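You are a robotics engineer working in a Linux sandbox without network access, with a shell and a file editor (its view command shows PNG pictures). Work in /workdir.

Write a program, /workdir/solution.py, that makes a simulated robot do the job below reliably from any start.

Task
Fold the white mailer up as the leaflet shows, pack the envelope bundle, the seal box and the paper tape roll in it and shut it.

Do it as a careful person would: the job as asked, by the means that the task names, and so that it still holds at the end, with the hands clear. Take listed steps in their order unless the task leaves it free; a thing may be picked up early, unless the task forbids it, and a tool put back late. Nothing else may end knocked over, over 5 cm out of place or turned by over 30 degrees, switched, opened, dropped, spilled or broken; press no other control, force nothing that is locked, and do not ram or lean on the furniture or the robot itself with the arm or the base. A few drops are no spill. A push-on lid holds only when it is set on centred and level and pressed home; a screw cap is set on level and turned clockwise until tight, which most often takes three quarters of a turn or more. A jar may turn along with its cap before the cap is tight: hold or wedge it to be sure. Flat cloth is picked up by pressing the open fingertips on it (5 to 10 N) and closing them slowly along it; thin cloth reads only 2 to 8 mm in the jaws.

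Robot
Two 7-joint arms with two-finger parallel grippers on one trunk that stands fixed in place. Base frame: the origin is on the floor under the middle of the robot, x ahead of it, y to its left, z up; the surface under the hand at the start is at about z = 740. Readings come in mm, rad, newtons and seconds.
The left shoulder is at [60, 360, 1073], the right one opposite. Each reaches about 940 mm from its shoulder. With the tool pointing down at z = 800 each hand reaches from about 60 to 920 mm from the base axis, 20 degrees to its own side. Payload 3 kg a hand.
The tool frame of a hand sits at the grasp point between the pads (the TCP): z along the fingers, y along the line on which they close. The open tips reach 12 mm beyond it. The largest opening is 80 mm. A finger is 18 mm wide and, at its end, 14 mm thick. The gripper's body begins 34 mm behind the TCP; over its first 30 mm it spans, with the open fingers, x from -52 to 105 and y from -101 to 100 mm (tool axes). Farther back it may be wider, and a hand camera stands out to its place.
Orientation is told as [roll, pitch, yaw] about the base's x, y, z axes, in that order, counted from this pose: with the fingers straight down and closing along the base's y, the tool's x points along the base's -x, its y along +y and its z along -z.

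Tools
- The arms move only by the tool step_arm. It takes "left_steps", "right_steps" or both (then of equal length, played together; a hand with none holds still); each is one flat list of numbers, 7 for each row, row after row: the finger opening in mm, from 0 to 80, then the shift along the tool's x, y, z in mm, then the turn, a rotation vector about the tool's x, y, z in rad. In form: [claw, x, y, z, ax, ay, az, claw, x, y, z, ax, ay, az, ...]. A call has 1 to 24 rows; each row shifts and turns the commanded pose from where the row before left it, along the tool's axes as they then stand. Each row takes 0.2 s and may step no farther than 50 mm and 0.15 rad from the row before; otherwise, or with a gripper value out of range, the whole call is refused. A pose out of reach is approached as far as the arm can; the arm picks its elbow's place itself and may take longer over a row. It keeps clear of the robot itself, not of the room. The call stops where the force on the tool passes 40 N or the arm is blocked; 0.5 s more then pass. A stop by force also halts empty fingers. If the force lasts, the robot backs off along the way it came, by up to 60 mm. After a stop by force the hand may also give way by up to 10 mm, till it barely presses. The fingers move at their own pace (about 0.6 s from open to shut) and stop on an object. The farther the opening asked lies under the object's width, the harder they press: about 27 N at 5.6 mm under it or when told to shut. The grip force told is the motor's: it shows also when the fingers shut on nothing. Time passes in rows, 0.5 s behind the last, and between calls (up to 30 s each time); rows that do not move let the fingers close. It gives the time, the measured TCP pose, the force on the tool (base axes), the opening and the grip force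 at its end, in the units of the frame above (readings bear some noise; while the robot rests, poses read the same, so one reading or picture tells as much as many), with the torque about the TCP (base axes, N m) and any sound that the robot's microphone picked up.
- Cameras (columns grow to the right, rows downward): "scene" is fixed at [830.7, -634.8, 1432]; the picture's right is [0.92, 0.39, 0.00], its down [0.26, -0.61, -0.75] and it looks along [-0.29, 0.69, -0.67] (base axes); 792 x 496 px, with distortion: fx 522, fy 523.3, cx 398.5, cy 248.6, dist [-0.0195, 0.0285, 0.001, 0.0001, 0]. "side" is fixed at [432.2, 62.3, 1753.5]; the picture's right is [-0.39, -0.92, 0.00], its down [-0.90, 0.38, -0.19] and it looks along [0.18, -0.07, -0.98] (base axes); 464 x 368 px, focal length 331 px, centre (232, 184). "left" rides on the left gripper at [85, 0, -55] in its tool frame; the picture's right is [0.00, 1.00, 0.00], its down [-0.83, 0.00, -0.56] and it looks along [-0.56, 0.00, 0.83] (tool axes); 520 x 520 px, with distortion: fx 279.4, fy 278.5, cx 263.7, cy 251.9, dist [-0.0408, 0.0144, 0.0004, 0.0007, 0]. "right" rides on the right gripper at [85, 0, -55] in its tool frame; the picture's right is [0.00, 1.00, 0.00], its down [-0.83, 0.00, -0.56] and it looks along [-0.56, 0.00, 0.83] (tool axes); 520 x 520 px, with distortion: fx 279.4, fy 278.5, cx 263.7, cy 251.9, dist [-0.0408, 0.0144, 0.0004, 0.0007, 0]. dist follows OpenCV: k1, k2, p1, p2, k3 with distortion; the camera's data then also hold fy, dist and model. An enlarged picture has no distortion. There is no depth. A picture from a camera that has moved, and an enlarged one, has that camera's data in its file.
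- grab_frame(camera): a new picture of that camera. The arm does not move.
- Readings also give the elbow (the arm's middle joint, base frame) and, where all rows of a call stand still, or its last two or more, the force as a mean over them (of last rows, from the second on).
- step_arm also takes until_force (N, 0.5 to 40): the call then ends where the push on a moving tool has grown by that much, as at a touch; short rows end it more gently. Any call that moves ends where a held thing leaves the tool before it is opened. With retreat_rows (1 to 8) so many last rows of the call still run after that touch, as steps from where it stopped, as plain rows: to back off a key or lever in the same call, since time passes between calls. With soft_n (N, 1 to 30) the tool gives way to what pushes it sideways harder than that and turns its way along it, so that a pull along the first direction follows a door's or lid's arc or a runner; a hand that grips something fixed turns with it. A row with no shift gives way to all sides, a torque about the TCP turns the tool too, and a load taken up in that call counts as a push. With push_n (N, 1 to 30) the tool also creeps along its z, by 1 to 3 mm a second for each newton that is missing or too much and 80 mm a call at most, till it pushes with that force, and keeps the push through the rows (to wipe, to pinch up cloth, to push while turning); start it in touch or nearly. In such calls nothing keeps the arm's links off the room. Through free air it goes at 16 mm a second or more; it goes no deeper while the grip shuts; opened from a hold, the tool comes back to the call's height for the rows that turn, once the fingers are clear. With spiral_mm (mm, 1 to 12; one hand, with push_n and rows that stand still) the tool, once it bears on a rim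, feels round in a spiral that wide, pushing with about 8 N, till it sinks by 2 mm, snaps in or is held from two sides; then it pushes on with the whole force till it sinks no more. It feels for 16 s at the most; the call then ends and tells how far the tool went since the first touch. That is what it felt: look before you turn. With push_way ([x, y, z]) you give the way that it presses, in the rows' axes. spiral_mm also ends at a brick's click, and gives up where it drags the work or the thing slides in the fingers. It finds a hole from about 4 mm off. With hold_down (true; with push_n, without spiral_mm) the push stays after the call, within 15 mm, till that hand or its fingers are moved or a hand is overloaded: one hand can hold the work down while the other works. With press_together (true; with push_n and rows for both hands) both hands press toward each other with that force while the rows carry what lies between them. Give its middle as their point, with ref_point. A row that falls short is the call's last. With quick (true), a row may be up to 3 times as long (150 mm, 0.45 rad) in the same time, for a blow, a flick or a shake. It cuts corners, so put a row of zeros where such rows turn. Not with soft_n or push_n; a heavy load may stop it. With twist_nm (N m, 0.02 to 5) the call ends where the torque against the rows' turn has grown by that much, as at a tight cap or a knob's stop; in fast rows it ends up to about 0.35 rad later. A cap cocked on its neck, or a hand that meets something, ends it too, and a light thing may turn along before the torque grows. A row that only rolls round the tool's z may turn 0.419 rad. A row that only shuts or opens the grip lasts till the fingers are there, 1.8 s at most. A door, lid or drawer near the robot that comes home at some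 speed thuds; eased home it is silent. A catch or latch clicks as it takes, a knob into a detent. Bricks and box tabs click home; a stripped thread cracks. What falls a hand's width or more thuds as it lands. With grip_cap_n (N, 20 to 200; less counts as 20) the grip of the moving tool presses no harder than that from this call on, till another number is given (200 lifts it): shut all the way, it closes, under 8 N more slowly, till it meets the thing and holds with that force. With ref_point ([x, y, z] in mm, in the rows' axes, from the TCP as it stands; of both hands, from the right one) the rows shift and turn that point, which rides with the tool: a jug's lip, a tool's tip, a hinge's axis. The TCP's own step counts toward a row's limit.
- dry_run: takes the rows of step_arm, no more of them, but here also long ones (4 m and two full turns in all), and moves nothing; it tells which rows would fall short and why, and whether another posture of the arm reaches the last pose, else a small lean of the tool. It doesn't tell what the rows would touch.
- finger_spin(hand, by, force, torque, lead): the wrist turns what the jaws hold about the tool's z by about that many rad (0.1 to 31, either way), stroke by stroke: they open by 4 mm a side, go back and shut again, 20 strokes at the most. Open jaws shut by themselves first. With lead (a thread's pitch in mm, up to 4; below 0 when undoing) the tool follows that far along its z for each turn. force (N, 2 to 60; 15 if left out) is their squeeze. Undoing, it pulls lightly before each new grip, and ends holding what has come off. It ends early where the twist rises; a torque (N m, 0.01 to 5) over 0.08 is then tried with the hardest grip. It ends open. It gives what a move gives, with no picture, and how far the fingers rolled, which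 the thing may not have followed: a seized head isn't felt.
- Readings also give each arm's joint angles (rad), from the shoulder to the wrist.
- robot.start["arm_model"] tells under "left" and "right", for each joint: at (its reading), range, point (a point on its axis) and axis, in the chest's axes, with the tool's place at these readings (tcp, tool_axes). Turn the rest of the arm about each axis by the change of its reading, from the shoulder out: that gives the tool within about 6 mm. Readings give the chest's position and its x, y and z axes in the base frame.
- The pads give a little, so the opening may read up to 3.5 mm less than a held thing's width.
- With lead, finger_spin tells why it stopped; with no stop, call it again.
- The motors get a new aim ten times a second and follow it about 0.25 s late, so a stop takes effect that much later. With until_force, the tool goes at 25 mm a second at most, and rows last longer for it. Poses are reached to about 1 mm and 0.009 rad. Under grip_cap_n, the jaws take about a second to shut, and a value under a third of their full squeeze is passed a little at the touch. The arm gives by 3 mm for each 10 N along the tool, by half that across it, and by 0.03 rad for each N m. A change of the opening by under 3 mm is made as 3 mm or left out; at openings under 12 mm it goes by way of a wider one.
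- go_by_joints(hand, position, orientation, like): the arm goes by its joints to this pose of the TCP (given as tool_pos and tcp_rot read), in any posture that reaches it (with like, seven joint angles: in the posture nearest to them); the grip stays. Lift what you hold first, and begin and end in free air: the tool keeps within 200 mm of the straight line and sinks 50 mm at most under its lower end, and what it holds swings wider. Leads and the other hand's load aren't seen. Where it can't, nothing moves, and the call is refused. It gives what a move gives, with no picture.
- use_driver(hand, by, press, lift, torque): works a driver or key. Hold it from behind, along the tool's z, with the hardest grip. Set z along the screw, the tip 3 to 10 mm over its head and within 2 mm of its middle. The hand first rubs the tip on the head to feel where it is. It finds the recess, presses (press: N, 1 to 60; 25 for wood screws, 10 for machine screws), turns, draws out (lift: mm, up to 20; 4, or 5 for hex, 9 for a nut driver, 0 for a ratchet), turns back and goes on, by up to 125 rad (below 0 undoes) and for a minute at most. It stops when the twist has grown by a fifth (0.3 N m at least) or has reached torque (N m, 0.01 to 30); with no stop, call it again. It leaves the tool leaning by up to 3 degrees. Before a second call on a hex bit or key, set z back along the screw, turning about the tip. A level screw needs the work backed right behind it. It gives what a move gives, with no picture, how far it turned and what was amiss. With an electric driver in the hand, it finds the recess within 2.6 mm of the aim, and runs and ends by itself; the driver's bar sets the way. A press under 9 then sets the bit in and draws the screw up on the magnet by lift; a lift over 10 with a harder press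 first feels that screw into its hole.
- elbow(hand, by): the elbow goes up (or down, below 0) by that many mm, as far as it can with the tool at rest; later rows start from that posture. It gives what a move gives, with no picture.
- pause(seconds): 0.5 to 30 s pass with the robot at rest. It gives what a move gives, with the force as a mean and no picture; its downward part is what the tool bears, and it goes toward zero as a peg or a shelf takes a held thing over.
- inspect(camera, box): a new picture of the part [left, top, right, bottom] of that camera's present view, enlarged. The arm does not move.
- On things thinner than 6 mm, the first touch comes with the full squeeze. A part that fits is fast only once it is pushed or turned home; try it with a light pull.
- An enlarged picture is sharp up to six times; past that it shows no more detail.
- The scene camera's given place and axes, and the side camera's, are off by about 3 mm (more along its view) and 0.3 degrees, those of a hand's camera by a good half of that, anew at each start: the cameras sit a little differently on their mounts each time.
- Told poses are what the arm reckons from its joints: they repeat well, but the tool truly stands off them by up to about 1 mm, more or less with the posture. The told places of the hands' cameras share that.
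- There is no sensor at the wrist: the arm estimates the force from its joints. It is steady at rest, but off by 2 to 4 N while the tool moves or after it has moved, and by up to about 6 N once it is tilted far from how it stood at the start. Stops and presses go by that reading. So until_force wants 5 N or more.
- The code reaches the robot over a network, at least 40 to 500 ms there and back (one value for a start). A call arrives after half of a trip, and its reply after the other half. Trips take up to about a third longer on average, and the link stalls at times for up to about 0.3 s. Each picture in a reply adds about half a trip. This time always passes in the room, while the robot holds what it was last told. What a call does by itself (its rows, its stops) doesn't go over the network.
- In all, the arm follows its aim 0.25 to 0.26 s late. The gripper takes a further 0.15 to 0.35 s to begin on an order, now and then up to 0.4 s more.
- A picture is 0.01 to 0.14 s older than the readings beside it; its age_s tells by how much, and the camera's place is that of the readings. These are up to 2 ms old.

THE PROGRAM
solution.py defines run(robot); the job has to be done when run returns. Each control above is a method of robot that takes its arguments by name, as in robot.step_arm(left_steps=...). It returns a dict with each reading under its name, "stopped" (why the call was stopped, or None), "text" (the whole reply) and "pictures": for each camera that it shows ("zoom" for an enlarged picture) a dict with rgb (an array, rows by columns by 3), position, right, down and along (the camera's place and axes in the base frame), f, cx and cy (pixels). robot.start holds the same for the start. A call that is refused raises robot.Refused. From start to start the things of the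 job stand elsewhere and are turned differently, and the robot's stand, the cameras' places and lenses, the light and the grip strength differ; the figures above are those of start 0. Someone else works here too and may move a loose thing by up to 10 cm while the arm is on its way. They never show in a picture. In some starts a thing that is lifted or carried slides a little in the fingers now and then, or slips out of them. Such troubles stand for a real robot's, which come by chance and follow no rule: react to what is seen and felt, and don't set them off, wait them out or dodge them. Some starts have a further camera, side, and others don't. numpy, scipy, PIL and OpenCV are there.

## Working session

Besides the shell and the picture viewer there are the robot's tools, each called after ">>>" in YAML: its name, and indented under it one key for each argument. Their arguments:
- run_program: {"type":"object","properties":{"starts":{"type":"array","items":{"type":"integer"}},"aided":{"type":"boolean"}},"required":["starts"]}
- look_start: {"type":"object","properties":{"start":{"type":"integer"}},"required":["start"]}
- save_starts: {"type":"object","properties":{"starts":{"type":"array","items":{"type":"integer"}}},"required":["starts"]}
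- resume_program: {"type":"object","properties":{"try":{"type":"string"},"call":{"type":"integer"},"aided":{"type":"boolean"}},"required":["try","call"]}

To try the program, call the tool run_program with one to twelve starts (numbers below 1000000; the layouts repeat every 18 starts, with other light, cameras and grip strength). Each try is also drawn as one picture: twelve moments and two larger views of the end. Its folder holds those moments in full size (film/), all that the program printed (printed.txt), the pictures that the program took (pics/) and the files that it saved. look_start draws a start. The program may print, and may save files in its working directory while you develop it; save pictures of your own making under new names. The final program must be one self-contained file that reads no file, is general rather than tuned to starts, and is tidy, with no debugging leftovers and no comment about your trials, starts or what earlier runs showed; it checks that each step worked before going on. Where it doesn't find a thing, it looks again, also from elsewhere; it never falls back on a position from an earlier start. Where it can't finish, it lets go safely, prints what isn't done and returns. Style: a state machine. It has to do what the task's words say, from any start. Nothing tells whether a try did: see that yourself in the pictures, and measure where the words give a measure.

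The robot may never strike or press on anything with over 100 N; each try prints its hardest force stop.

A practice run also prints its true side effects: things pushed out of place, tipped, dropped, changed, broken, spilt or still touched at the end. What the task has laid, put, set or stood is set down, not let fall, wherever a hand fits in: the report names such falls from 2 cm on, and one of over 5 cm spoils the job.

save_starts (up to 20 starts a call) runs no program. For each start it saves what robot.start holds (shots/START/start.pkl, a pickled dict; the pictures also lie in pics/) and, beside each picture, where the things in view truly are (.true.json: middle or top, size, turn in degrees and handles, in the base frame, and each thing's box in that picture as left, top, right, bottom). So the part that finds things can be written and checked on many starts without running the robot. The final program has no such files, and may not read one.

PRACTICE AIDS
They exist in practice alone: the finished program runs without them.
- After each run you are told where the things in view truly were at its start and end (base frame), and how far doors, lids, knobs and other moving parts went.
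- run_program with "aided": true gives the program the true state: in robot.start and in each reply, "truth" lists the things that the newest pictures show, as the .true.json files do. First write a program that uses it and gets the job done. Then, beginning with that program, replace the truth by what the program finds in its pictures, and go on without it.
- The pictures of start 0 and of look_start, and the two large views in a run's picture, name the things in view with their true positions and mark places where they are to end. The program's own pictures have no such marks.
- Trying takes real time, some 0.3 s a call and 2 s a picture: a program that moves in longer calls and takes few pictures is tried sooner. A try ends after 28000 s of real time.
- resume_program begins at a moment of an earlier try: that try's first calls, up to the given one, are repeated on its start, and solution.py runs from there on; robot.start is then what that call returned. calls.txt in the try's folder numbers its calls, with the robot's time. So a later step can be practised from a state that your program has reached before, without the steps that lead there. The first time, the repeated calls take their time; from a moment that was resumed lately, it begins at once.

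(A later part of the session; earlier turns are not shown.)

```bash
cd /workdir; cat src/d_ops.py
```

```text
# ---------------------------------------------------------------- hand work on the mailer
# Poses are given in the mailer's frame: origin in the middle of its floor, v toward the lid.
# Headings: FRONT and BACK are -v and +v; a side is +1 or -1 along u.

FRONT, BACK = -90, 90
LEAD = (-HALF, 0, TIP)      # the fingertips' lower edge that faces away from the camera
HEEL = (HALF, 0, TIP)       # the one on the camera's side


def side_heading(side):
    return 0 if side > 0 else 180


def in_corner(box, corner, gap, z=0.0):
    """Shut fingertips in the inside corner between an ear and a side."""
    R = attitude(180)
    clear = [HALF * abs(axis @ R[:, 0]) + FINGER * abs(axis @ R[:, 1]) + gap for axis in box.R.T[:2]]
    return Pose(box.place((corner[0] * (EAR_TIP + clear[0]), corner[1] * (SIDE_HALF + clear[1]), z + TIP)), R, 0)


def about_pivot(pivot, yaw):
    return Frame(*(pivot - rot(EZ, yaw) @ PIVOT)[:2], yaw)


def slide_way(box, goal, step, turn):
    """The blank goes straight to where it has room, and turns there."""
    start, end, by = box.place(PIVOT), goal.place(PIVOT), wrap(goal.yaw - box.yaw)
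    return ([about_pivot(pivot, box.yaw) for pivot in np.linspace(start, end, 2 + int(np.linalg.norm(end - start) / step))]
            + [about_pivot(end, box.yaw + angle) for angle in np.linspace(0, by, 2 + int(abs(by) / turn))])


def floor_hold(box, v, heading, lean):
    return box.pose((0, v, CARD + 4), attitude(heading, lean), 80, HEEL)


def side_hold(box, side):
    return box.pose((side * 180, 0, CARD + 4), attitude(side_heading(side), 18), 70, HEEL)


def wall_pinch(box, grip, opening, wall=89.0, over=0.0):
    """Astride the front wall at `grip`, a pair of u and the hand's lean away from the middle."""
    u, lean = grip
    tilt = rot(EX, 90 - wall)
    point = vec(u, -HALF_DEPTH, CARD / 2) + tilt @ vec(0, 0, 45 + over)
    return box.pose(point, tilt @ attitude(side_heading(u), lean), opening)


def end_grip(side):
    return side * 54, 20


def middle_grip(side):
    return side * 40, -12


def flap_push(box, u, way, length, angle, lean, lap=0.0, deep=11.0):
    """Behind a flap that is hinged on the floor's front (way -1) or back (+1) edge and stands at `angle`."""
    R = attitude(way * BACK, lean)
    along, outer = vec(0, way * cos(angle), sin(angle)), vec(0, way * sin(angle), -cos(angle))
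    edge = vec(u, way * HALF_DEPTH, 0) + CARD / 2 * (EZ + outer) + (length - lap) * along
    return box.pose(edge + deep * (R[:, 2] if angle + lean < 90 else -along), R, 6, LEAD)


def side_push(box, side, u, v, z, opening, roll=0.0, pad=False):
    """The inner finger's lower edge (its pad's, with `pad`) at this place, the jaws closing along u."""
    part = (0, side * (opening / 2 + (0 if pad else FINGER)), TIP)
    return box.pose((side * u, v, z), attitude(FRONT, 0, -side * roll), opening, part)


def astride(box, side, z, opening, roll=1.5):
    return box.pose((side * 80.2, -9, z), attitude(FRONT, 0, -side * roll), opening)


def ear_push(box, side, u, v, z, yaw, lean):
    return box.pose((side * u, v, z), attitude(FRONT + side * yaw, lean), 80, (0, side * (40 + FINGER / 2), TIP))


def on_tuck(lid, tuck, reach, off=0.0):
    """v and z of a point `reach` along the tuck and `off` outside it; the lid's angle counts from upright."""
    return (vec(HALF_DEPTH, BACK_HEIGHT + CARD / 2) + LID * vec(-sin(lid), cos(lid))
            + reach * vec(-sin(lid + tuck), cos(lid + tuck)) + off * vec(cos(lid + tuck), sin(lid + tuck)))


def lid_grip(box, side, place, roll, opening, ahead=0.0, tip=0.0):
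    """The hand rolled toward the front; `place` is where its point `ahead` of the jaws' middle goes."""
    return box.pose((0, *place), attitude(side_heading(side), 0, side * roll), opening, (0, side * ahead, tip))


# The way of the inner fingertip round an ear's crease: u, v, z, yaw and lean of the hand.
FRONT_EAR_WAY = [(112, -84, 36, 0, 0), (113, -62, 36, 0, 0), (112, -46, 36, 0, 0), (108, -33, 36, 0, 0),
                 (99, -24, 36, 0, 0), (86, -20, 36, 0, 0), (72, -20, 36, 0, 0), (61, -24, 36, 0, 0),
                 (56, -27, 36, 0, 0)]
BACK_EAR_WAY = [(124, 84, 35, 62, 37), (121, 70, 35, 60, 37), (118, 57, 37, 50, 35), (116, 44, 37, 35, 35),
                (110, 31, 38, 18, 34), (99, 22, 39, 5, 32), (84, 18, 39, 0, 31), (68, 19, 39, 0, 30),
                (58, 25, 39, 0, 30), (54, 28, 39, 0, 30)]


class Folder:
    """The movements that fold the mailer. Each is told where the mailer lies."""

    def __init__(self, arms, confirm):
        self.arms = arms
        self.confirm = confirm      # checks with the hands that have come close that the mailer is still there

    def feel_table(self, hand, pose):
        """`pose` has the fingertips on the nominal table; returns how much higher the real one is."""
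        self.arms.move(hand, pose.shifted(EZ * 6), step=20)
        touched = self.arms.touch(hand, -EZ, 14)
        if touched is None or abs(touched.p[2] - pose.p[2]) > 5:
            raise Trouble('the table is not where it should be')
        return touched.p[2] - pose.p[2]

    # Sliding the flat blank: a fingertip in each of two opposite inside corners of its outline.

    def slide(self, box, goal, corners):
        arms = self.arms
        arms.travel({hand: in_corner(box, corners[hand], 7, 25) for hand in HANDS}, 120)
        self.confirm(box, HANDS)
        level = {hand: self.feel_table(hand, in_corner(box, corners[hand], 7)) + 0.5 for hand in HANDS}

        def both(frames, gap, up=0.0):
            return {hand: [in_corner(f, corners[hand], gap, level[hand] + up) for f in frames] for hand in HANDS}

        arms.together(both([box], 7))
        arms.together(both([box], 0.8), step=2)
        arms.together(both(slide_way(box, goal, 8, 3), 0.8))
        arms.together(both([goal], 5), step=3)
        arms.together(both([goal], 5, 40))

    # A flat flap is started by friction: a fingertip presses on its cut edge and carries it up a little.

    def start_flap(self, hand, at, length, lap, top):
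        """`at(distance from the hinge, height)` gives the pose. Leaves the fingertip on the table, before the edge."""
        level = self.feel_table(hand, at(length + 9, 0)) + 0.2

        def arc(angle, lap):
            return at((length - lap) * cos(angle), level + (length - lap) * sin(angle))

        self.arms.move(hand, arc(0, -9), arc(0, lap(0)), step=4)
        self.arms.move(hand, *[arc(angle, lap(angle)) for angle in np.linspace(0, top, 13)[1:]])
        self.arms.move(hand, arc(top, -12), arc(top / 2, -16), arc(2, -14), step=15)
        return level

    def come_to(self, box, holder, hold, hand, pose, height):
        self.arms.travel({holder: hold.shifted(EZ * 25), hand: pose}, height)
        self.confirm(box, HANDS)
        self.arms.move(holder, hold, step=15)

    def start_lid(self, box, holder, hand, firmer):
        def at(distance, height):
            return box.pose((0, HALF_DEPTH + distance, height), attitude(BACK), 30, LEAD)

        self.come_to(box, holder, floor_hold(box, -10, FRONT, 0), hand, at(LID_CHAIN + 9, 25), 120)
        self.arms.press(holder)
        self.start_flap(hand, at, LID_CHAIN, lambda angle: 6 + firmer, 32)
        self.arms.lift_off(holder)

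    def start_front(self, box, holder, hand, side, firmer):
        def at(distance, height):
            return box.pose((side * 36, -HALF_DEPTH - distance, height), attitude(FRONT), 6, LEAD)

        self.come_to(box, holder, floor_hold(box, 32, BACK, 12), hand, at(FRONT_HEIGHT + 9, 25), 120)
        self.arms.press(holder)
        self.start_flap(hand, at, FRONT_HEIGHT, lambda angle: 5.5 + firmer, 45)
        self.arms.lift_off(holder)

    def raise_back(self, box, holder, hand, side):
        """Carry the lid over by its tuck, then crease the back wall far beyond upright so that it stays up."""
        arms, u = self.arms, side * 30

        def tuck(angle):
            lean, lap = np.interp(angle, (25, 70), (0, 38)), np.interp(angle, (3, 25, 60), (4, 3.5, 2))
            return flap_push(box, u, 1, LID_CHAIN, angle, lean, lap, 10)

        def wall(angle):
            return flap_push(box, u, 1, BACK_HEIGHT, angle, np.interp(angle, (92, 130), (38, 28)))

        def behind(v, z, lean=38):
            return box.pose((u, v, z), attitude(BACK, lean), 6, LEAD)

        outside = behind(HALF_DEPTH + LID_CHAIN + 11, 0, 0)
        self.come_to(box, holder, side_hold(box, side), hand, outside.shifted(EZ * 25), 120)
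        level = self.feel_table(hand, outside) + 0.5
        arms.press(holder)
        arms.move(hand, outside.shifted(EZ * level), behind(HALF_DEPTH + LID_CHAIN - 4, level, 0), step=4)
        arms.move(hand, *map(tuck, np.linspace(4, 135, 46)))
        arms.wait(2)
        arms.move(hand, *map(tuck, np.linspace(130, 62, 10)), behind(150, 58), behind(85, 55))
        arms.move(hand, wall(92), step=8)
        arms.move(hand, *map(wall, np.linspace(95, 135, 8)), *map(wall, np.linspace(137, 156, 12)))
        arms.wait(12)
        arms.move(hand, *map(wall, np.linspace(150, 92, 8)), behind(130, 55), behind(200, 70, 20))
        arms.lift_off(holder)

    def raise_front(self, box, holder, hand, side):
        arms, u = self.arms, side * 36

        def wall(angle):
            lean = np.interp(angle, (40, 90, 130), (0, 22, 33))
            return flap_push(box, u, -1, FRONT_HEIGHT, angle, lean, np.interp(angle, (16, 55), (4, 0)))

        outside = box.pose((u, -HALF_DEPTH - FRONT_HEIGHT - 11, 0), attitude(FRONT), 6, LEAD)
        self.come_to(box, holder, side_hold(box, side), hand, outside.shifted(EZ * 25), 250)
        level = self.feel_table(hand, outside) + 0.5
        arms.press(holder)
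        arms.move(hand, outside.shifted(EZ * level), wall(16), step=4)
        arms.move(hand, *map(wall, np.linspace(19, 135, 27)), *map(wall, np.linspace(137, 146, 8)))
        arms.wait(12)
        arms.move(hand, *map(wall, np.linspace(140, 65, 8)))
        arms.lift_off(holder)

    def pinch_front(self, box, hand, grip):
        """Hold the mailer by its front wall. The hand's body also keeps the lid from nodding forward."""
        arms = self.arms
        arms.travel({hand: wall_pinch(box, grip, 50, 76, 50)})
        self.confirm(box, [hand])
        arms.move(hand, wall_pinch(box, grip, 50, 76), wall_pinch(box, grip, 20), step=15, turn=0.06)
        arms.grip(hand, 0)
        if not 1 < arms.measured(hand).opening < 5:
            raise Trouble('the front wall is not between the fingers')

    def let_go_front(self, box, hand, grip):
        self.arms.grip(hand, 50)
        self.arms.move(hand, wall_pinch(box, grip, 50, 76), wall_pinch(box, grip, 50, 76, 50), turn=0.08)

    def carry(self, box, goal, hand, grip):
        frames = [box.toward(goal, share) for share in np.linspace(0, 1, 20)]
        self.arms.move(hand, *[wall_pinch(f, grip, 0).shifted(EZ * 2) for f in frames], wall_pinch(goal, grip, 0))

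    def fold_ear(self, box, hand, side, way):
        """Crease an ear far inward, so that it springs back to a right angle."""
        poses = [ear_push(box, side, *point) for point in way]
        if way is BACK_EAR_WAY:
            approach = [ear_push(box, side, 165, v, *way[0][2:]) for v in (20, way[0][1])]
        else:
            approach = [poses[0].shifted(EZ * 45)]
        self.arms.travel({hand: approach[0]}, 130)
        self.arms.move(hand, *approach, poses[0], step=20)
        self.arms.move(hand, *poses, step=9, turn=0.12)
        self.arms.wait(3)
        self.arms.move(hand, *poses[:3:-1], poses[4].shifted(box.R @ vec(0, -12 * (way is BACK_EAR_WAY), 45)), step=14)

    def start_side(self, box, hand, side, firmer):
        def at(distance, height):
            return side_push(box, side, HALF_LENGTH + distance, -34, height, 0)

        self.arms.travel({hand: at(SIDE_CHAIN + 9, 25)}, 130)
        return self.start_flap(hand, at, SIDE_CHAIN, lambda angle: 5 + firmer + angle / 9, 38)

    def roll_side(self, box, hand, side, level):
        """Carry the side up by its tab and over the ears, until both its walls lie between the jaws."""
        arms = self.arms

        def at(u, z, opening=0, roll=0.0, pad=False):
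            return side_push(box, side, u, -9, z, opening, roll, pad)

        def rising(angle):
            radius = np.interp(angle, (0, 90), (132, 126))
            return at(HALF_LENGTH + radius * cos(angle), max(level, radius * sin(angle) - 9), np.interp(angle, (64, 90), (0, 80)))

        def over(angle):
            radius = np.interp(angle, (90, 180), (53, 50))
            u = np.interp(angle, (90, 180), (84, 77)) + radius * cos(angle)
            return at(u, 65 + radius * sin(angle), 80, np.interp(angle, (110, 170), (0, 15)))

        arms.travel({hand: at(231, 25)}, 130)
        arms.move(hand, at(231, level + 0.5), step=10)
        arms.move(hand, at(216, level + 0.5), step=4)
        arms.move(hand, *map(rising, [*range(4, 64, 4), *range(64, 91, 2)]))
        arms.move(hand, *map(over, range(95, 166, 5)))
        arms.move(hand, self.inner_wall(box, side, 178, 80), step=4)
        arms.move(hand, *[self.inner_wall(box, side, 180, opening) for opening in (72, 64, 56)],
                  *[self.inner_wall(box, side, angle) for angle in range(180, 271, 5)])

    def straddle_side(self, box, hand, side):
        """Come down over a side that stands but is not locked."""
        self.arms.travel({hand: astride(box, side, 105, 60)}, 130)
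        self.arms.move(hand, astride(box, side, 46, 60), step=15)

    def lock_side(self, box, hand, side):
        """Squeeze the double wall and press its rim with the palm till the tab clicks into its slot; says if it did."""
        arms, clicks = self.arms, self.arms.clicks

        def go(roll, *stations):
            arms.move(hand, *[astride(box, side, z, opening, roll) for z, opening in stations], step=3)

        for z in (46, 49, 52):
            go(1.5, (z, 13), (z, 6), (z, 6))
            if arms.measured(hand).opening < 12:
                break
        if 7.3 < arms.measured(hand).opening < 12:
            go(1.5, (z, 12))
            for roll in (1.5, 3.5, 0, 1.5):
                # Under the palm, the squeeze slides the tab over the floor to its slot.
                go(roll, (35, 12), (28.5, 12), *[(28.5, 6)] * 3)
                go(roll, (25.5, 6), *[(25.5, 12)] * 3)
                if arms.clicks > clicks:
                    break
            go(1.5, (38, 12))
        arms.grip(hand, 60)
        arms.move(hand, astride(box, side, 105, 60).shifted(-11 * box.R[:, 1]))
        return arms.clicks > clicks

    @staticmethod
    def inner_wall(box, side, angle, opening=None):
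        """The inner finger on the inner wall, which points at `angle`; the outer one on the outer wall."""
        radius = np.interp(angle, (235, 270), (39, 30))     # rising, the finger helps the tab over the floor
        u = INNER + radius * cos(angle) - CARD / 2 * abs(sin(angle))
        z = RIM + radius * sin(angle) + CARD / 2 * abs(cos(angle))
        roll = np.interp(angle, (180, 235), (15, 0))
        return side_push(box, side, u, -9, z, opening or (85.2 - u) / cos(roll), roll, True)

    def fold_wing(self, box, hand, side):
        """From the side: sweep the wing round with one finger and squeeze it flat against the lid."""
        arms, R = self.arms, attitude(side_heading(side), 70)

        def at(u, v, opening, pad=True):
            return box.pose((side * u, v, 122), R, opening, (-HALF, side * (opening / 2 + (0 if pad else FINGER)), TIP))

        def on_wing(angle):
            radius = 38 if angle < 90 else np.interp(angle, (90, 168), (24.5, 28))
            u = WING_HINGE + radius * cos(angle) + CARD / 2 * sin(angle)
            v = 51 - radius * sin(angle) + CARD / 2 * cos(angle)
            return at(u, v, 34 if angle < 90 else np.interp(angle, (90, 115, 150), (60.5, 54.5, 53)) - v, angle >= 90)

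        outside = at(150, 68, 34, False)
        arms.travel({hand: outside}, 150)
        arms.move(hand, on_wing(-22), step=15)
        arms.move(hand, *map(on_wing, range(-12, 169, 6)), on_wing(168))
        arms.wait(3)
        arms.move(hand, *map(on_wing, range(156, 100, -12)), at(66, 22, 45), at(110, 22, 45), step=15)

    # The tuck and the lid are worked with the jaws closing along v and the camera away from the holder.

    def hold_rim(self, box, hand, side):
        """Two fingertips on the outer edge of a finished side, clear of the lid's way."""
        pose = box.pose((side * 78, 0, RIM + CARD / 2 + 7), attitude(side_heading(side), 40), 60, LEAD)
        self.arms.travel({hand: pose.shifted(EZ * 25)}, 130)
        self.confirm(box, [hand])
        self.arms.move(hand, pose, step=15)
        self.arms.press(hand, 14)

    def bend_tuck(self, box, hand, side, lid):
        """Pinch the tuck and tip it forward."""
        def pinched(lid, tuck, opening, reach=36.0):
            return lid_grip(box, side, on_tuck(lid, tuck, reach), lid + tuck, opening)

        arms = self.arms
        arms.travel({hand: pinched(lid, 0, 70, 80)}, 260)
        arms.move(hand, pinched(lid, 0, 70), step=20)
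        arms.grip(hand, 0)
        if not 1 < arms.measured(hand).opening < 5:
            raise Trouble('the tuck is not between the fingers')
        arms.move(hand, *[pinched(lid + (-47 - lid) * share, 107 * share, 0) for share in np.linspace(0, 1, 20)])
        arms.wait(4)
        arms.move(hand, *[pinched(-47 + 47 * share, 107 - 47 * share, 0) for share in np.linspace(0, 1, 10)])
        arms.move(hand, *[pinched(0, 60, 70)] * 3, pinched(0, 60, 70, 90))

    def shut_lid(self, box, hand, side, lid, tuck):
        """Press the tuck round with one finger, take tuck and lid between the jaws and lead them down."""
        arms = self.arms

        def vee(lid, tuck, roll, slack=0.0):
            point = on_tuck(lid, tuck, 33, CARD / 2)
            span = ((vec(HALF_DEPTH, RIM) - point) @ vec(cos(lid), sin(lid)) + CARD / 2) / cos(lid - roll)
            opening = min(80, span + slack)
            return lid_grip(box, side, point, roll, opening, opening / 2, TIP)

        def through(*stations, count=8):
            return [vee(*point) for a, b in zip(stations, stations[1:]) for point in np.linspace(a, b, count + 1)[1:]]

        arms.travel({hand: vee(lid, tuck - 35, -25, 80).shifted(EZ * 20)}, 250)
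        arms.move(hand, vee(lid, tuck - 20, -25, 80), step=15)
        arms.move(hand, *through((lid, tuck - 20, -25, 80), (lid, 90, -25, 40), (12, 110, -15, 12)))
        arms.move(hand, *through((12, 110, -15, 12), (25, 119, -5, 0)))
        arms.move(hand, *through((25, 119, -5, 0), (55, 117, 20, 0)))
        arms.move(hand, *through((55, 117, 20, 0), (66, 111, 20, 0)))

        def on_lid(lid, roll, opening):
            return lid_grip(box, side, on_tuck(lid, 0, -33, CARD / 2), roll, opening, -opening / 2, TIP)

        arms.move(hand, *[on_lid(66 + 3 * share, 20 - 20 * share, 45 + 15 * share) for share in np.linspace(0, 1, 12)])
        arms.move(hand, *[on_lid(angle, 0, 60) for angle in np.linspace(70, 92, 12)])
        arms.wait(3)
        arms.move(hand, on_lid(92, 0, 60).shifted(EZ * 60), step=10)


# How a thing is held: `frame` lies at its middle with the jaws closing along u, `reach` ahead of the fingers' heels.
Grasp = namedtuple('Grasp', 'frame width reach')


def grasp_pose(frame, v, height, opening):
    """The fingers' heels at `v`, holding a thing whose bottom is `height` over the table."""
    return frame.pose((0, v, height + 7.5), attitude(FRONT, 8), opening, HEEL)


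class Packer:
    """The movements that carry the small things."""

    def __init__(self, arms):
        self.arms = arms

    def hover(self, hand, grasp):
        self.arms.travel({hand: grasp_pose(grasp.frame, -grasp.reach, 55, 80)}, 120)

    def pick(self, hand, grasp):
        arms, opening = self.arms, min(80, grasp.width + 26)

        def at(height, opening):
            return grasp_pose(grasp.frame, -grasp.reach, height, opening)

        arms.move(hand, at(55, opening), at(20, opening), step=20)
        stop, _ = arms.play({hand: [at(0, opening)]}, step=5, until_force=9)
        if stop:
            raise Trouble('a finger came down on something')
        arms.grip(hand, 0)
        arms.move(hand, at(28, 0), step=15)
        self.check(hand, grasp)

    def check(self, hand, grasp):
        if abs(self.arms.measured(hand).opening - grasp.width) > 6:
            raise Trouble('the jaws do not hold the thing')

    def lower(self, hand):
        """Straight down till the thing rests on something."""
        pose = self.arms.aim[hand]
        self.arms.play({hand: [pose.shifted(EZ * (TABLE + 20 - pose.p[2]))]}, step=5, until_force=9)

    def put_down(self, hand, grasp, frame):
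        arms, opening = self.arms, min(80, grasp.width + 20)
        arms.travel({hand: grasp_pose(frame, -grasp.reach, 28, 0)}, 45)
        self.check(hand, grasp)
        arms.play({hand: [grasp_pose(frame, -grasp.reach, 0, 0)]}, step=5, until_force=9)
        arms.grip(hand, opening)
        arms.move(hand, grasp_pose(frame, -grasp.reach, 50, opening), step=25)

    def bring(self, hand, grasp, box, side):
        """Low over the table, wide round the wings, to the mailer's side."""
        arms = self.arms
        u, v, _ = box.local(arms.aim[hand].p)
        if v > -20 and side * u < 250:
            arms.move(hand, arms.aim[hand].shifted(box.R[:, 0] * (side * 250 - u)), step=25)
        arms.travel({hand: grasp_pose(box, -22, 28, 0).shifted(box.R[:, 0] * side * 250)}, 45)
        arms.move(hand, grasp_pose(box, -22, 28, 0).shifted(box.R[:, 0] * side * 140), step=25)
        self.check(hand, grasp)

    def lay(self, hand, grasp, box, side, height):
        """Over the rim in front of the lid, and down onto what is packed so far, or till the palm meets the rims.
        A thing that comes to rest too high is taken back to the table."""
        arms, opening = self.arms, grasp.width + 10
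        v = min(4.5 - grasp.reach, -5 - 0.22 * max(0, height - 15))
        way = [grasp_pose(box, min(v, 1 - grasp.reach), z, 0).shifted(box.R[:, 0] * side * u) for u, z in ((135, 28), (125, 74), (0, 74))]
        arms.move(hand, *way, step=25)
        self.check(hand, grasp)
        laid = grasp_pose(box, v, max(height + 1, 15), 0)
        arms.play({hand: [grasp_pose(box, v, 64, 0), laid]}, step=5, until_force=9)
        if arms.measured(hand).p[2] > laid.p[2] + 16:
            arms.move(hand, *way[::-1], step=25)
            self.put_down(hand, grasp, Frame(*box.place((side * 200, -10, 0))[:2], box.yaw))
            raise Trouble('the thing does not go into the mailer')
        arms.grip(hand, opening)
        arms.move(hand, grasp_pose(box, -15, 85, opening), step=25)
```

```bash
cd /workdir; cat src/b_model.py src/e_plan.py src/z_dev.py
```

```text
# ---------------------------------------------------------------- the mailer's measures (mm)

CARD = 2.3
HALF_LENGTH, HALF_DEPTH = 83.3, 51.5    # the floor, to its creases
FRONT_HEIGHT, BACK_HEIGHT = 63.5, 63.1
LID_CHAIN = 219.5                       # back wall, lid and tuck end to end
SIDE_CHAIN = 131.2                      # outer wall, rim and inner wall end to end
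SIDE_HALF = 53.0
EAR_TIP = 127.3
PIVOT = vec(0, 43, 0)                   # about this point the flat blank turns in the least room
INNER, RIM = 76.5, 64.15                # where a finished side has the crease of its inner wall
WING_HINGE = 72.0
LID, TUCK = 99.6, 56.8


def rectangle(width, length):
    return tuple((u * width / 2, v * length / 2) for u, v in ((1, 1), (-1, 1), (-1, -1), (1, -1)))


def circle(diameter):
    return tuple((diameter / 2 * cos(angle), diameter / 2 * sin(angle)) for angle in range(0, 360, 15))


# A thing is gripped `reach` from its middle, which keeps the hand away from the lid.
# `mark` is the part of its top that lacks its colour.
Thing = namedtuple('Thing', 'name colour height reach outline mark')
THINGS = (Thing('envelope bundle', 'brown', 17, 14, rectangle(56, 87), rectangle(56, 28)),
          Thing('seal box', 'red', 16, 9, rectangle(40, 52), rectangle(1, 1)),
          Thing('paper tape roll', 'blue', 16, 8, circle(46), circle(27)))

# A panel of the flat blank. It turns about `axis` through `hinge`; a positive fold lifts it inward.
Panel = namedtuple('Panel', 'parent hinge axis outline')
SIDES = {1: 'right', -1: 'left'}


def cut_pattern():
    def arc(u, v, radius, start, end):
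        return [(u + radius * cos(angle), v + radius * sin(angle)) for angle in np.linspace(start, end, 7)]

    def across(parent, v, way, half):
        return Panel(parent, (0, v), (way, 0), half + [(-u, v) for u, v in half[::-1]])

    panels = {'floor': across(None, 0, 0, [(83.3, -51.5), (83.3, 51.5)]),
              'front wall': across('floor', -51.5, -1, [(79.9, -51.5), (79.9, -114.8)] + arc(0, -114.8, 11, 0, 80)),
              'back wall': across('floor', 51.5, 1, [(79.9, 51.5), (79.9, 114.6)]),
              'lid': across('back wall', 114.6, 1, [(72, 114.6), (72, 214.2)]),
              'tuck': across('lid', 214.2, 1, [(67.5, 214.2)] + arc(45.5, 249, 22, 0, 90))}
    ear = [(79.9, 55.3), (123.3, 55.3), (127.3, 58.8), (127.3, 97), (101.9, 111.3), (79.9, 112.8)]
    wing = [(72, 118), (82, 119.5), (95, 125), (107, 134), (116.5, 144.5), (123, 155.5), (126, 165), (126, 188.5), (72, 207.8)]
    inner = [(153.1, 49), (214.3, 45.6), (214.3, 9.5), (217, 9.5)]
    for side, word in SIDES.items():
        for name, parent, outline in (
                ('front ear', 'front wall', [(u, -v) for u, v in ear]),
                ('back ear', 'back wall', ear),
                ('outer wall', 'floor', [(83.3, 53), (146.3, 53), (146.3, -53), (83.3, -53)]),
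                ('rim', word + ' outer wall', [(146.3, 53), (153.1, 53), (153.1, -53), (146.3, -53)]),
                ('inner wall', word + ' rim', inner + [(u, -v) for u, v in inner[::-1]]),
                ('wing', 'lid', wing)):
            panels[f'{word} {name}'] = Panel(parent, (side * outline[0][0], 0), (0, -side), [(side * u, v) for u, v in outline])
    return panels


PANELS = cut_pattern()


def panel_raster():
    """The number of the panel (from 1) at each half millimetre of the flat blank, 0 beside it."""
    raster = np.zeros((1201, 1201), np.uint8)
    for number, panel in enumerate(PANELS.values(), 1):
        cv2.fillPoly(raster, [np.round(vec(*panel.outline) * 2 + 600).astype(np.int32)], number)
    return raster


RASTER = panel_raster()


def panel_at(points):
    cells = np.clip(points[..., :2] * 2 + 600.5, 0, 1200).astype(int)
    return RASTER[cells[..., 1], cells[..., 0]]


def edge_samples(spacing=6.0):
    """Points along the panels' edges: their panel, place, outward direction, and whether the edge is a cut one."""
    samples = []
    for index, panel in enumerate(PANELS.values()):
        corners = vec(*[(u, v, 0) for u, v in panel.outline])
        for start, end in zip(corners, np.roll(corners, -1, 0)):
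            length = np.linalg.norm(end - start)
            outward = np.cross(end - start, EZ) / length
            outward *= 1 if panel_at((start + end) / 2 - outward) == index + 1 else -1
            count = int(length / spacing + 0.5)
            samples += [(index, start + (end - start) * (i + 0.5) / count, outward) for i in range(count)]
    panel, place, outward = map(np.array, zip(*samples))
    return panel, place, outward, panel_at(place + outward) == 0


EDGE_PANEL, EDGE_PLACE, EDGE_OUTWARD, EDGE_CUT = edge_samples()


class Mailer(Frame):
    """Where the mailer lies and how far each panel is folded (degrees)."""

    def __init__(self, x, y, yaw, folds=None):
        super().__init__(x, y, yaw)
        self.folds = dict.fromkeys(PANELS, 0.0) | (folds or {})

    def at(self, frame):
        return Mailer(*frame.origin[:2], frame.yaw, self.folds)

    def folded(self, folds):
        return Mailer(*self.origin[:2], self.yaw, self.folds | folds)

    def panel_frames(self):
        """For each panel, the turn and shift that take its middle plane from the flat blank into the room."""
        frames = {None: (self.R, self.origin + EZ * CARD / 2)}
        for name, panel in PANELS.items():
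            R, shift = frames[panel.parent]
            if self.folds[name]:
                hinge, turned = vec(*panel.hinge, 0), R @ rot((*panel.axis, 0), self.folds[name])
                R, shift = turned, shift + (R - turned) @ hinge
            frames[name] = R, shift
        return [np.array(part) for part in zip(*[frames[name] for name in PANELS])]

    def outlines(self):
        return [vec(*panel.outline) @ R[:, :2].T + shift for panel, R, shift in zip(PANELS.values(), *self.panel_frames())]

    def height(self, name):
        """How far the highest corner of a panel is lifted."""
        return self.outlines()[list(PANELS).index(name)][:, 2].max() - TABLE - CARD / 2

    def edges(self):
        """The edge samples in the room: places, outward directions and their panels' normals."""
        R, shift = (part[EDGE_PANEL] for part in self.panel_frames())
        return np.einsum('nij,nj->ni', R, EDGE_PLACE) + shift, np.einsum('nij,nj->ni', R, EDGE_OUTWARD), R[:, :, 2]

    def first_hit(self, eye, points):
        """How far toward each point a ray from `eye` gets before it meets card, as a share of the way."""
        nearest = np.full(points.shape[:-1], np.inf)
        for number, (R, shift) in enumerate(zip(*self.panel_frames()), 1):
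            start, rays = (eye - shift) @ R, (points - eye) @ R
            share = -start[2] / np.where(rays[..., 2] == 0, 1e-9, rays[..., 2])
            hit = (share > 0) & (share < nearest) & (panel_at(start + rays * share[..., None]) == number)
            nearest[hit] = share[hit]
        return nearest


# ---------------------------------------------------------------- room to work

SHOULDERS = {'left': vec(60, 360), 'right': vec(60, -360)}
ARM_REACH = 780.0
WALLS_UP = {'front wall': 90, 'back wall': 90}

# The walls are raised with the blank at `flat`, its lid to one side; the rest is done at `upright`, its front wall
# toward the robot. `corners` are where the hands slide it, `parking` where to put the things that are in the way.
Plan = namedtuple('Plan', 'flat upright corners parking')


def footprint(thing, place):
    return place.place([(u, v, 0) for u, v in thing.outline])


def radius_of(thing):
    return np.linalg.norm(thing.outline, axis=1).max()


def patch(frame, u0, u1, v0, v1):
    return frame.place([(u0, v0, 0), (u1, v0, 0), (u1, v1, 0), (u0, v1, 0)])


def overreach(hand, points):
    return np.maximum(0, np.linalg.norm(points[..., :2] - SHOULDERS[hand], axis=-1) - ARM_REACH)


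class Table:
    """The table as the first pictures show it: where it is bare, and where something stands that has to stay."""

    def __init__(self, views, blank, places):
        green = np.any([(greenness(view.sample(MAP_POINTS)) > 0.5) & view.shows(MAP_POINTS) for view in views], 0)
        green = cv2.morphologyEx(np.uint8(green), cv2.MORPH_OPEN, np.ones((3, 3), np.uint8))
        top = cv2.fillPoly(np.zeros_like(green), [cv2.convexHull(cv2.findNonZero(green))], 1) > 0
        loose = distance_to(map_of(blank.outlines())) < 5
        loose |= distance_to(map_of(footprint(thing, place) for thing, place in places.items())) < 12
        self.bare = cv2.morphologyEx(np.uint8(top & (green | loose)), cv2.MORPH_CLOSE, np.ones((5, 5), np.uint8)) > 0
        self.edge = np.median(MAP_POINTS[top.argmax(0), 0, 0][top.any(0)])
        self.to_fixed = distance_to(~self.bare & (MAP_POINTS[..., 0] > self.edge + 10))
        self.to_back = distance_to(~self.bare & (MAP_POINTS[..., 0] > self.edge + 380))

    def back(self, y):
        """How far out the table is bare round this y."""
        blocked = (self.to_back == 0) & (np.abs(MAP_POINTS[..., 1] - y) < 150)
        return MAP_POINTS[..., 0][blocked].min(initial=self.edge + 600)

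    def plan(self, blank, places):
        options = [self.weigh(blank, places, y, yaw, far) for y in range(-200, 201, 20) for yaw in (0, 180) for far in HANDS]
        return min(filter(None, options), key=lambda option: option[0])[1]

    def weigh(self, blank, places, y, yaw, far):
        """The cost and the plan of working round this y, with the blank at `yaw` and the hand `far` in the far corner."""
        lid_way, back = 1 if yaw == 0 else -1, self.back(y)
        flat = about_pivot(vec(max(self.edge + 188, min(back - 240, max(590, self.edge + 195))), y, TABLE), yaw)
        upright = Frame(max(self.edge + 90, min(545, back - 215)), y - lid_way * 20, -90)
        corners = {hand: (lid_way if hand == far else -lid_way, lid_way if hand == 'left' else -lid_way) for hand in HANDS}
        way = slide_way(blank, flat, 30, 8)
        tips = {hand: np.array([in_corner(frame, corners[hand], 7).p for frame in way]) for hand in HANDS}
        if np.min(tips['left'][:, 1] - tips['right'][:, 1]) < 90:
            return None

        walled = blank.folded(WALLS_UP)
        swept = map_of([outline for frame in way for outline in blank.at(frame).outlines()]
                       + [patch(flat.toward(upright, share), -218, 218, -55, 55) for share in np.linspace(0, 1, 12)])
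        fingers = map_of([patch(flat, -50, 50, -150, 310), patch(upright, -262, 262, -50, 0)]
                         + [patch(Frame(*tip[:2], 0), -14, 14, -18, 18) for hand in HANDS for tip in tips[hand]])
        lying = distance_to(map_of(blank.outlines())) < 6
        cost = 0.5 * abs(y) + 0.3 * abs(wrap(yaw - blank.yaw))
        cost += 2 * np.sum((swept & (self.to_fixed < 5) | fingers & (self.to_fixed == 0)) & ~lying)
        cost += sum(10 * overreach(hand, tips[hand]).max() + 500 * (tips[hand][0, 0] < self.edge + 10) for hand in HANDS)
        cost += 10 * overreach(SIDES[lid_way], flat.place((lid_way * 105, -HALF_DEPTH, 0)))

        to_work = distance_to(swept | fingers)
        to_box = distance_to(map_of([patch(upright, -85, 85, -55, 55), patch(upright, -128, 128, 35, 55)]))
        staying = {thing: place for thing, place in places.items() if map_at(to_box, place.origin) > 125
                   and to_work[map_of([footprint(thing, place)])].min(initial=99) > 8}
        parking = {}
        for thing in places:
            if thing not in staying:
                spot, lack = self.parking_spot(thing, places, places | parking, to_work, to_box, upright.origin[1])
                parking[thing] = spot
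                cost += 40 + 20 * lack
        return cost, Plan(flat, upright, corners, parking)

    def parking_spot(self, thing, places, taken, to_work, to_box, middle):
        """The nearest place out of the way, on the thing's own side, and by how many mm it lacks room."""
        points, radius, start = MAP_POINTS[::3, ::3], radius_of(thing), places[thing].origin
        hand = 'left' if start[1] > middle else 'right'
        room = [to_work[::3, ::3] - radius - 14, to_box[::3, ::3] - 135, self.to_fixed[::3, ::3] - radius - 6,
                self.to_back[::3, ::3] - 75, points[..., 0] - self.edge - radius - 6, -overreach(hand, points + 30 * EX),
                (points[..., 1] - middle) * np.sign(start[1] - middle) - 120]
        room += [np.linalg.norm(points - place.origin, axis=-1) - radius - radius_of(other) - 32
                 for other, place in taken.items() if other != thing]
        lack = -np.minimum(np.min(room, 0), 0)
        best = np.unravel_index(np.argmin(20 * lack + 0.1 * np.linalg.norm(points - start, axis=-1)), lack.shape)
        return Frame(*points[best][:2], 0), lack[best]

    def grasp(self, thing, place, hand, others, mailer):
        """The way round to take a thing that keeps the hand's body off what stands tall and its fingers off `others`."""
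        to_others, options = distance_to(map_of(others + mailer.outlines())), []
        to_tall = np.minimum(self.to_back, distance_to(map_of(o for o in mailer.outlines() if o[:, 2].max() > TABLE + 30)) + 5)
        for turn in range(0, 360, 30 if thing.colour == 'blue' else 90):
            frame = Frame(*place.origin[:2], place.yaw + turn)
            width = np.ptp(frame.local(footprint(thing, place))[:, 0])
            body = frame.place([(u, v - thing.reach, 0) for u, v in ((-101, 0), (-60, 0), (60, 0), (101, 0), (0, -108), (0, 35))])
            tips = frame.place([(way * (width / 2 + out), 0, 0) for way in (-1, 1) for out in (13, 27)])
            heading = wrap(frame.yaw - 90 - (150 if hand == 'left' else 210))
            cost = abs(heading) + 200 * (abs(heading) > 85) + 5 * np.sum(np.maximum(0, 30 - map_at(to_tall, body)))
            cost += 20 * np.sum(np.maximum(0, 13 - map_at(to_others, tips))) + 1e4 * (width > 62)
            options.append((cost, Grasp(frame, width, thing.reach)))
        return min(options, key=lambda option: option[0])[1]


# ======== DEV
import builtins, pickle, sys, zlib, base64, time
np.set_printoptions(precision=1,suppress=True,linewidth=200)
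_log=open('log.txt','w'); _rec=open('rec.pkl','wb')
def log(*a): builtins.print(*a,file=_log,flush=True)
def print(*a): builtins.print(*a); log('PRINT',*a)
def rec(kind,**k): pickle.dump((kind,_N[0],k),_rec); _rec.flush()
_call=Arms.call; _N=[0]; _CAM={}; VERB=[True]; OVERRIDE=[False]; _TR={}; _FRESH={}; _POS={}; STOP_AT=[None]
def tname(n): return n.replace('white mailer ','').replace('tuck flap','tuck').replace('wall top','rim').replace('lid wing','wing')
def truth(r):
    return {tname(t['name']):t for t in r.get('truth',[]) or []}
def abbr(n): return ('G' if 'gusset' in n else '')+''.join(w[0] for w in n.split())
def tline(r):
    T=truth(r); m=T.get('white mailer')
    return f"{m and (m['centre'][:2],m['yaw'],m['tilt'])} "+' '.join(f"{abbr(n)}={t['now']:.0f}" for n,t in sorted(T.items()) if 'now' in t and abs(t['now'])>1.5)
def _dcall(self,name,**k):
    _N[0]+=1
    try: r=_call(self,name,**k)
    except Trouble as e:
        log('REFUSED',e); raise
    T=truth(r); _TR.update(T); _FRESH.update(T)
    for n in ['white mailer']+[t.name for t in THINGS]:
        if n in T:
            c=vec(*T[n]['centre'],T[n]['yaw'],T[n]['tilt'])
            if n in _POS and n!='white mailer' and np.abs(c-_POS[n]).max()>2.5: log(f'   ~ {n} {c}')
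            if n not in _POS or np.abs(c-_POS[n]).max()>2.5: _POS[n]=c
    if name=='go_by_joints': log(f"[{_N[0]}] {r['time_s']:.0f}s go_by_joints",k['hand'],vec(*k['like']),vec(*r[k['hand']+'_joint angles']),r['stopped'] or '')
    if 'left_tool_pos' in r and name in('step_arm','pause') and VERB[0]:
        f=sys._getframe(1); names=[]
        while f:
            if type(f.f_locals.get('self')).__name__ not in('Arms','NoneType') and f.f_code.co_name not in('<lambda>','<dictcomp>','<listcomp>'): names.append(f'{f.f_code.co_name}:{f.f_lineno}')
            f=f.f_back
        hs=[h for h in HANDS if h+'_steps' in k]
        rec('joints',at=names[0] if names else '',hs=hs,**{h:(r[h+'_joint angles'],r[h+'_elbow'],r[h+'_tool_pos'],r[h+'_tcp_rot']) for h in HANDS})
        log(f"[{_N[0]}] {r['time_s']:.0f}s {names[0] if names else ''} "+' '.join(f"{h[0].upper()}{vec(*r[h+'_tool_pos']).round().astype(int)}F{vec(*r[h+'_wrist_force']).round().astype(int)}o{r[h+'_opening']:.0f}" for h in hs),'|',tline(r),('STOP '+r['stopped'][:110]) if r['stopped'] and 'as much as was asked' not in r['stopped'] else '',[l for l in r['text'].split('\n') if 'click' in l or 'thud' in l or 'sound' in l] or '')
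    return r
Arms.call=_dcall
def mt(m): return (*map(float,m.origin[:2]),float(m.yaw),{k:float(v) for k,v in m.folds.items()})
def vt(v): return ({k:x for k,x in v.picture.items() if k!='rgb'},(v.picture['rgb'].shape,int(v.picture['rgb'].sum())),v.hand,{k:tuple(p) for k,p in v.hands.items()},v.green,v.err)
_vinit=View.__init__; _mount=View.mount
def _dv(self,picture,hand,hands,green): self.green=green; _vinit(self,picture,hand,hands,green)
def _dm(self,e): self.err=np.array(e); _mount(self,e)
View.__init__=_dv; View.mount=_dm
def tmailer(m):
    t=_FRESH.get('white mailer')
    if not t: return None
    return Mailer(*t['centre'][:2],t['yaw'],m.folds|{n:_FRESH[n]['now'] for n in PANELS if n in _FRESH and 'now' in _FRESH[n]})
def cmp(m):
    t=tmailer(m)
    if not t: return f'({m.origin[0]:.0f},{m.origin[1]:.0f},{m.yaw:.0f}) '+' '.join(f'{abbr(n)}={a:.0f}' for n,a in m.folds.items() if abs(a)>1.5)
    d=m.origin-t.origin
    return f'd=({d[0]:.1f},{d[1]:.1f},{wrap(m.yaw-t.yaw):.1f}) '+' '.join(f"{abbr(n)}={a:.0f}/{t.folds[n]:.0f}"+('!!' if abs(a-t.folds[n])>8 else '') for n,a in m.folds.items() if abs(a-t.folds[n])>2.5)
_track=track
def track(views,mailer,bare,changed):
    t0=time.process_time(); m=_track(views,mailer,bare,changed); t=tmailer(m)
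    log(f'  TRACK {[abbr(n) for n in changed]} share={support(views,m,bare)[1]:.2f} {time.process_time()-t0:.1f}s',cmp(m))
    rec('track',views=[vt(v) for v in views],prior=mt(mailer),changed=dict(changed),truth=t and mt(t),got=mt(m),seen=list(_FRESH))
    return t if OVERRIDE[0] and t else m
_confirm=Job.confirm
def _dconfirm(self,box,hands):
    _FRESH.clear(); views=[]; snap=self.eyes.snap
    self.eyes.snap=lambda *a: views.append(snap(*a)) or views[-1]
    try: _confirm(self,box,hands)
    except Trouble:
        t=tmailer(box)
        if not(OVERRIDE[0] and t and np.linalg.norm(t.origin-box.origin)<5): raise
        log('  (confirm overridden)')
    finally:
        del self.eyes.snap; t=tmailer(box)
        log(f'  CONFIRM share={support(views,box,self.table.bare,4)[1]:.2f}',cmp(box)); rec('confirm',views=[vt(v) for v in views],prior=mt(box),truth=t and mt(t))
Job.confirm=_dconfirm
_look=Job.look
def _dlook(self,*a):
    _FRESH.clear(); return _look(self,*a)
Job.look=_dlook
_spot=spot_thing
def spot_thing(views,thing,near,radius,base=0.0,*a):
    p=_spot(views,thing,near,radius,base,*a); t=_TR.get(thing.name)
    log(f'  SPOT {thing.colour} r={radius} base={base:.0f}',p and (p.origin[:2].round(1),round(float(p.yaw))),t and (t['centre'],t['yaw'],t['tilt']))
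    rec('spot',views=[vt(v) for v in views],thing=thing.name,near=near,radius=radius,base=base,truth=t)
    return p
def _wrap_state(name):
    f=getattr(Job,name)
    def g(self):
        if name==STOP_AT[0]: raise SystemExit
        d={k:v for k,v in self.__dict__.items() if k not in('arms','eyes','folder','packer','table','mailer','plan','places','packed','carried')}
        fr=lambda f:(*map(float,f.origin[:2]),float(f.yaw))
        if self.table:
            d['_']=dict(mailer=mt(self.mailer),plan=(fr(self.plan.flat),fr(self.plan.upright),self.plan.corners,{t.name:fr(p) for t,p in self.plan.parking.items()}),places={t.name:fr(p) for t,p in self.places.items()},packed=len(self.packed),table=zlib.compress(pickle.dumps({k:(np.uint8(np.minimum(v,255)) if k.startswith('to_') else v) for k,v in self.table.__dict__.items()})),errors=self.eyes.errors,green=self.eyes.green,aim={h:tuple(p) for h,p in self.arms.aim.items()})
        rec('state',name=name,job=d); log(f'STATE {name} @{_N[0]} side={self.side} held={self.held} t={self.arms.reply["time_s"]:.0f}')
        r=f(self)
        if name=='calibrate': log('  CALIB',cmp(self.mailer),*self.eyes.errors.values())
        if name=='survey': log('  SURVEY',cmp(self.mailer),'flat',fr(self.plan.flat),'up',fr(self.plan.upright),self.plan.corners,{t.colour:fr(p) for t,p in self.plan.parking.items()})
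        return r
    setattr(Job,name,g)
for _n in STEPS: _wrap_state(_n)
def restore(job,blob,n):
    d=pickle.loads(base64.b64decode(blob)); e=d.pop('_'); job.__dict__.update(d); by={t.name:t for t in THINGS}; _N[0]=n
    job.mailer=Mailer(*e['mailer']); p=e['plan']; job.plan=Plan(Frame(*p[0]),Frame(*p[1]),p[2],{by[k]:Frame(*v) for k,v in p[3].items()})
    job.places={by[k]:Frame(*v) for k,v in e['places'].items()}; job.packed=list(THINGS[:e['packed']])
    job.table=Table.__new__(Table); job.table.__dict__.update({k:(np.float32(v) if k.startswith('to_') else v) for k,v in pickle.loads(zlib.decompress(e['table'])).items()})
    job.eyes.errors,job.eyes.green=e['errors'],e['green']; job.arms.aim={h:Pose(*p) for h,p in e['aim'].items()}
def look(A,p,w=130,cam='scene'):
    c=_CAM.get(cam) or A.call('grab_frame',camera=cam)['pictures'][cam]; _CAM[cam]=c; d=np.asarray(p)-c['position']; z=d@c['along']
    u,v=c['cx']+c['f']*d@c['right']/z,c['cy']+c['f']*d@c['down']/z; k=c['f']*w/z
    return A.call('inspect',camera=cam,box=[u-k,v-k*.63,u+k,v+k*.63])
```

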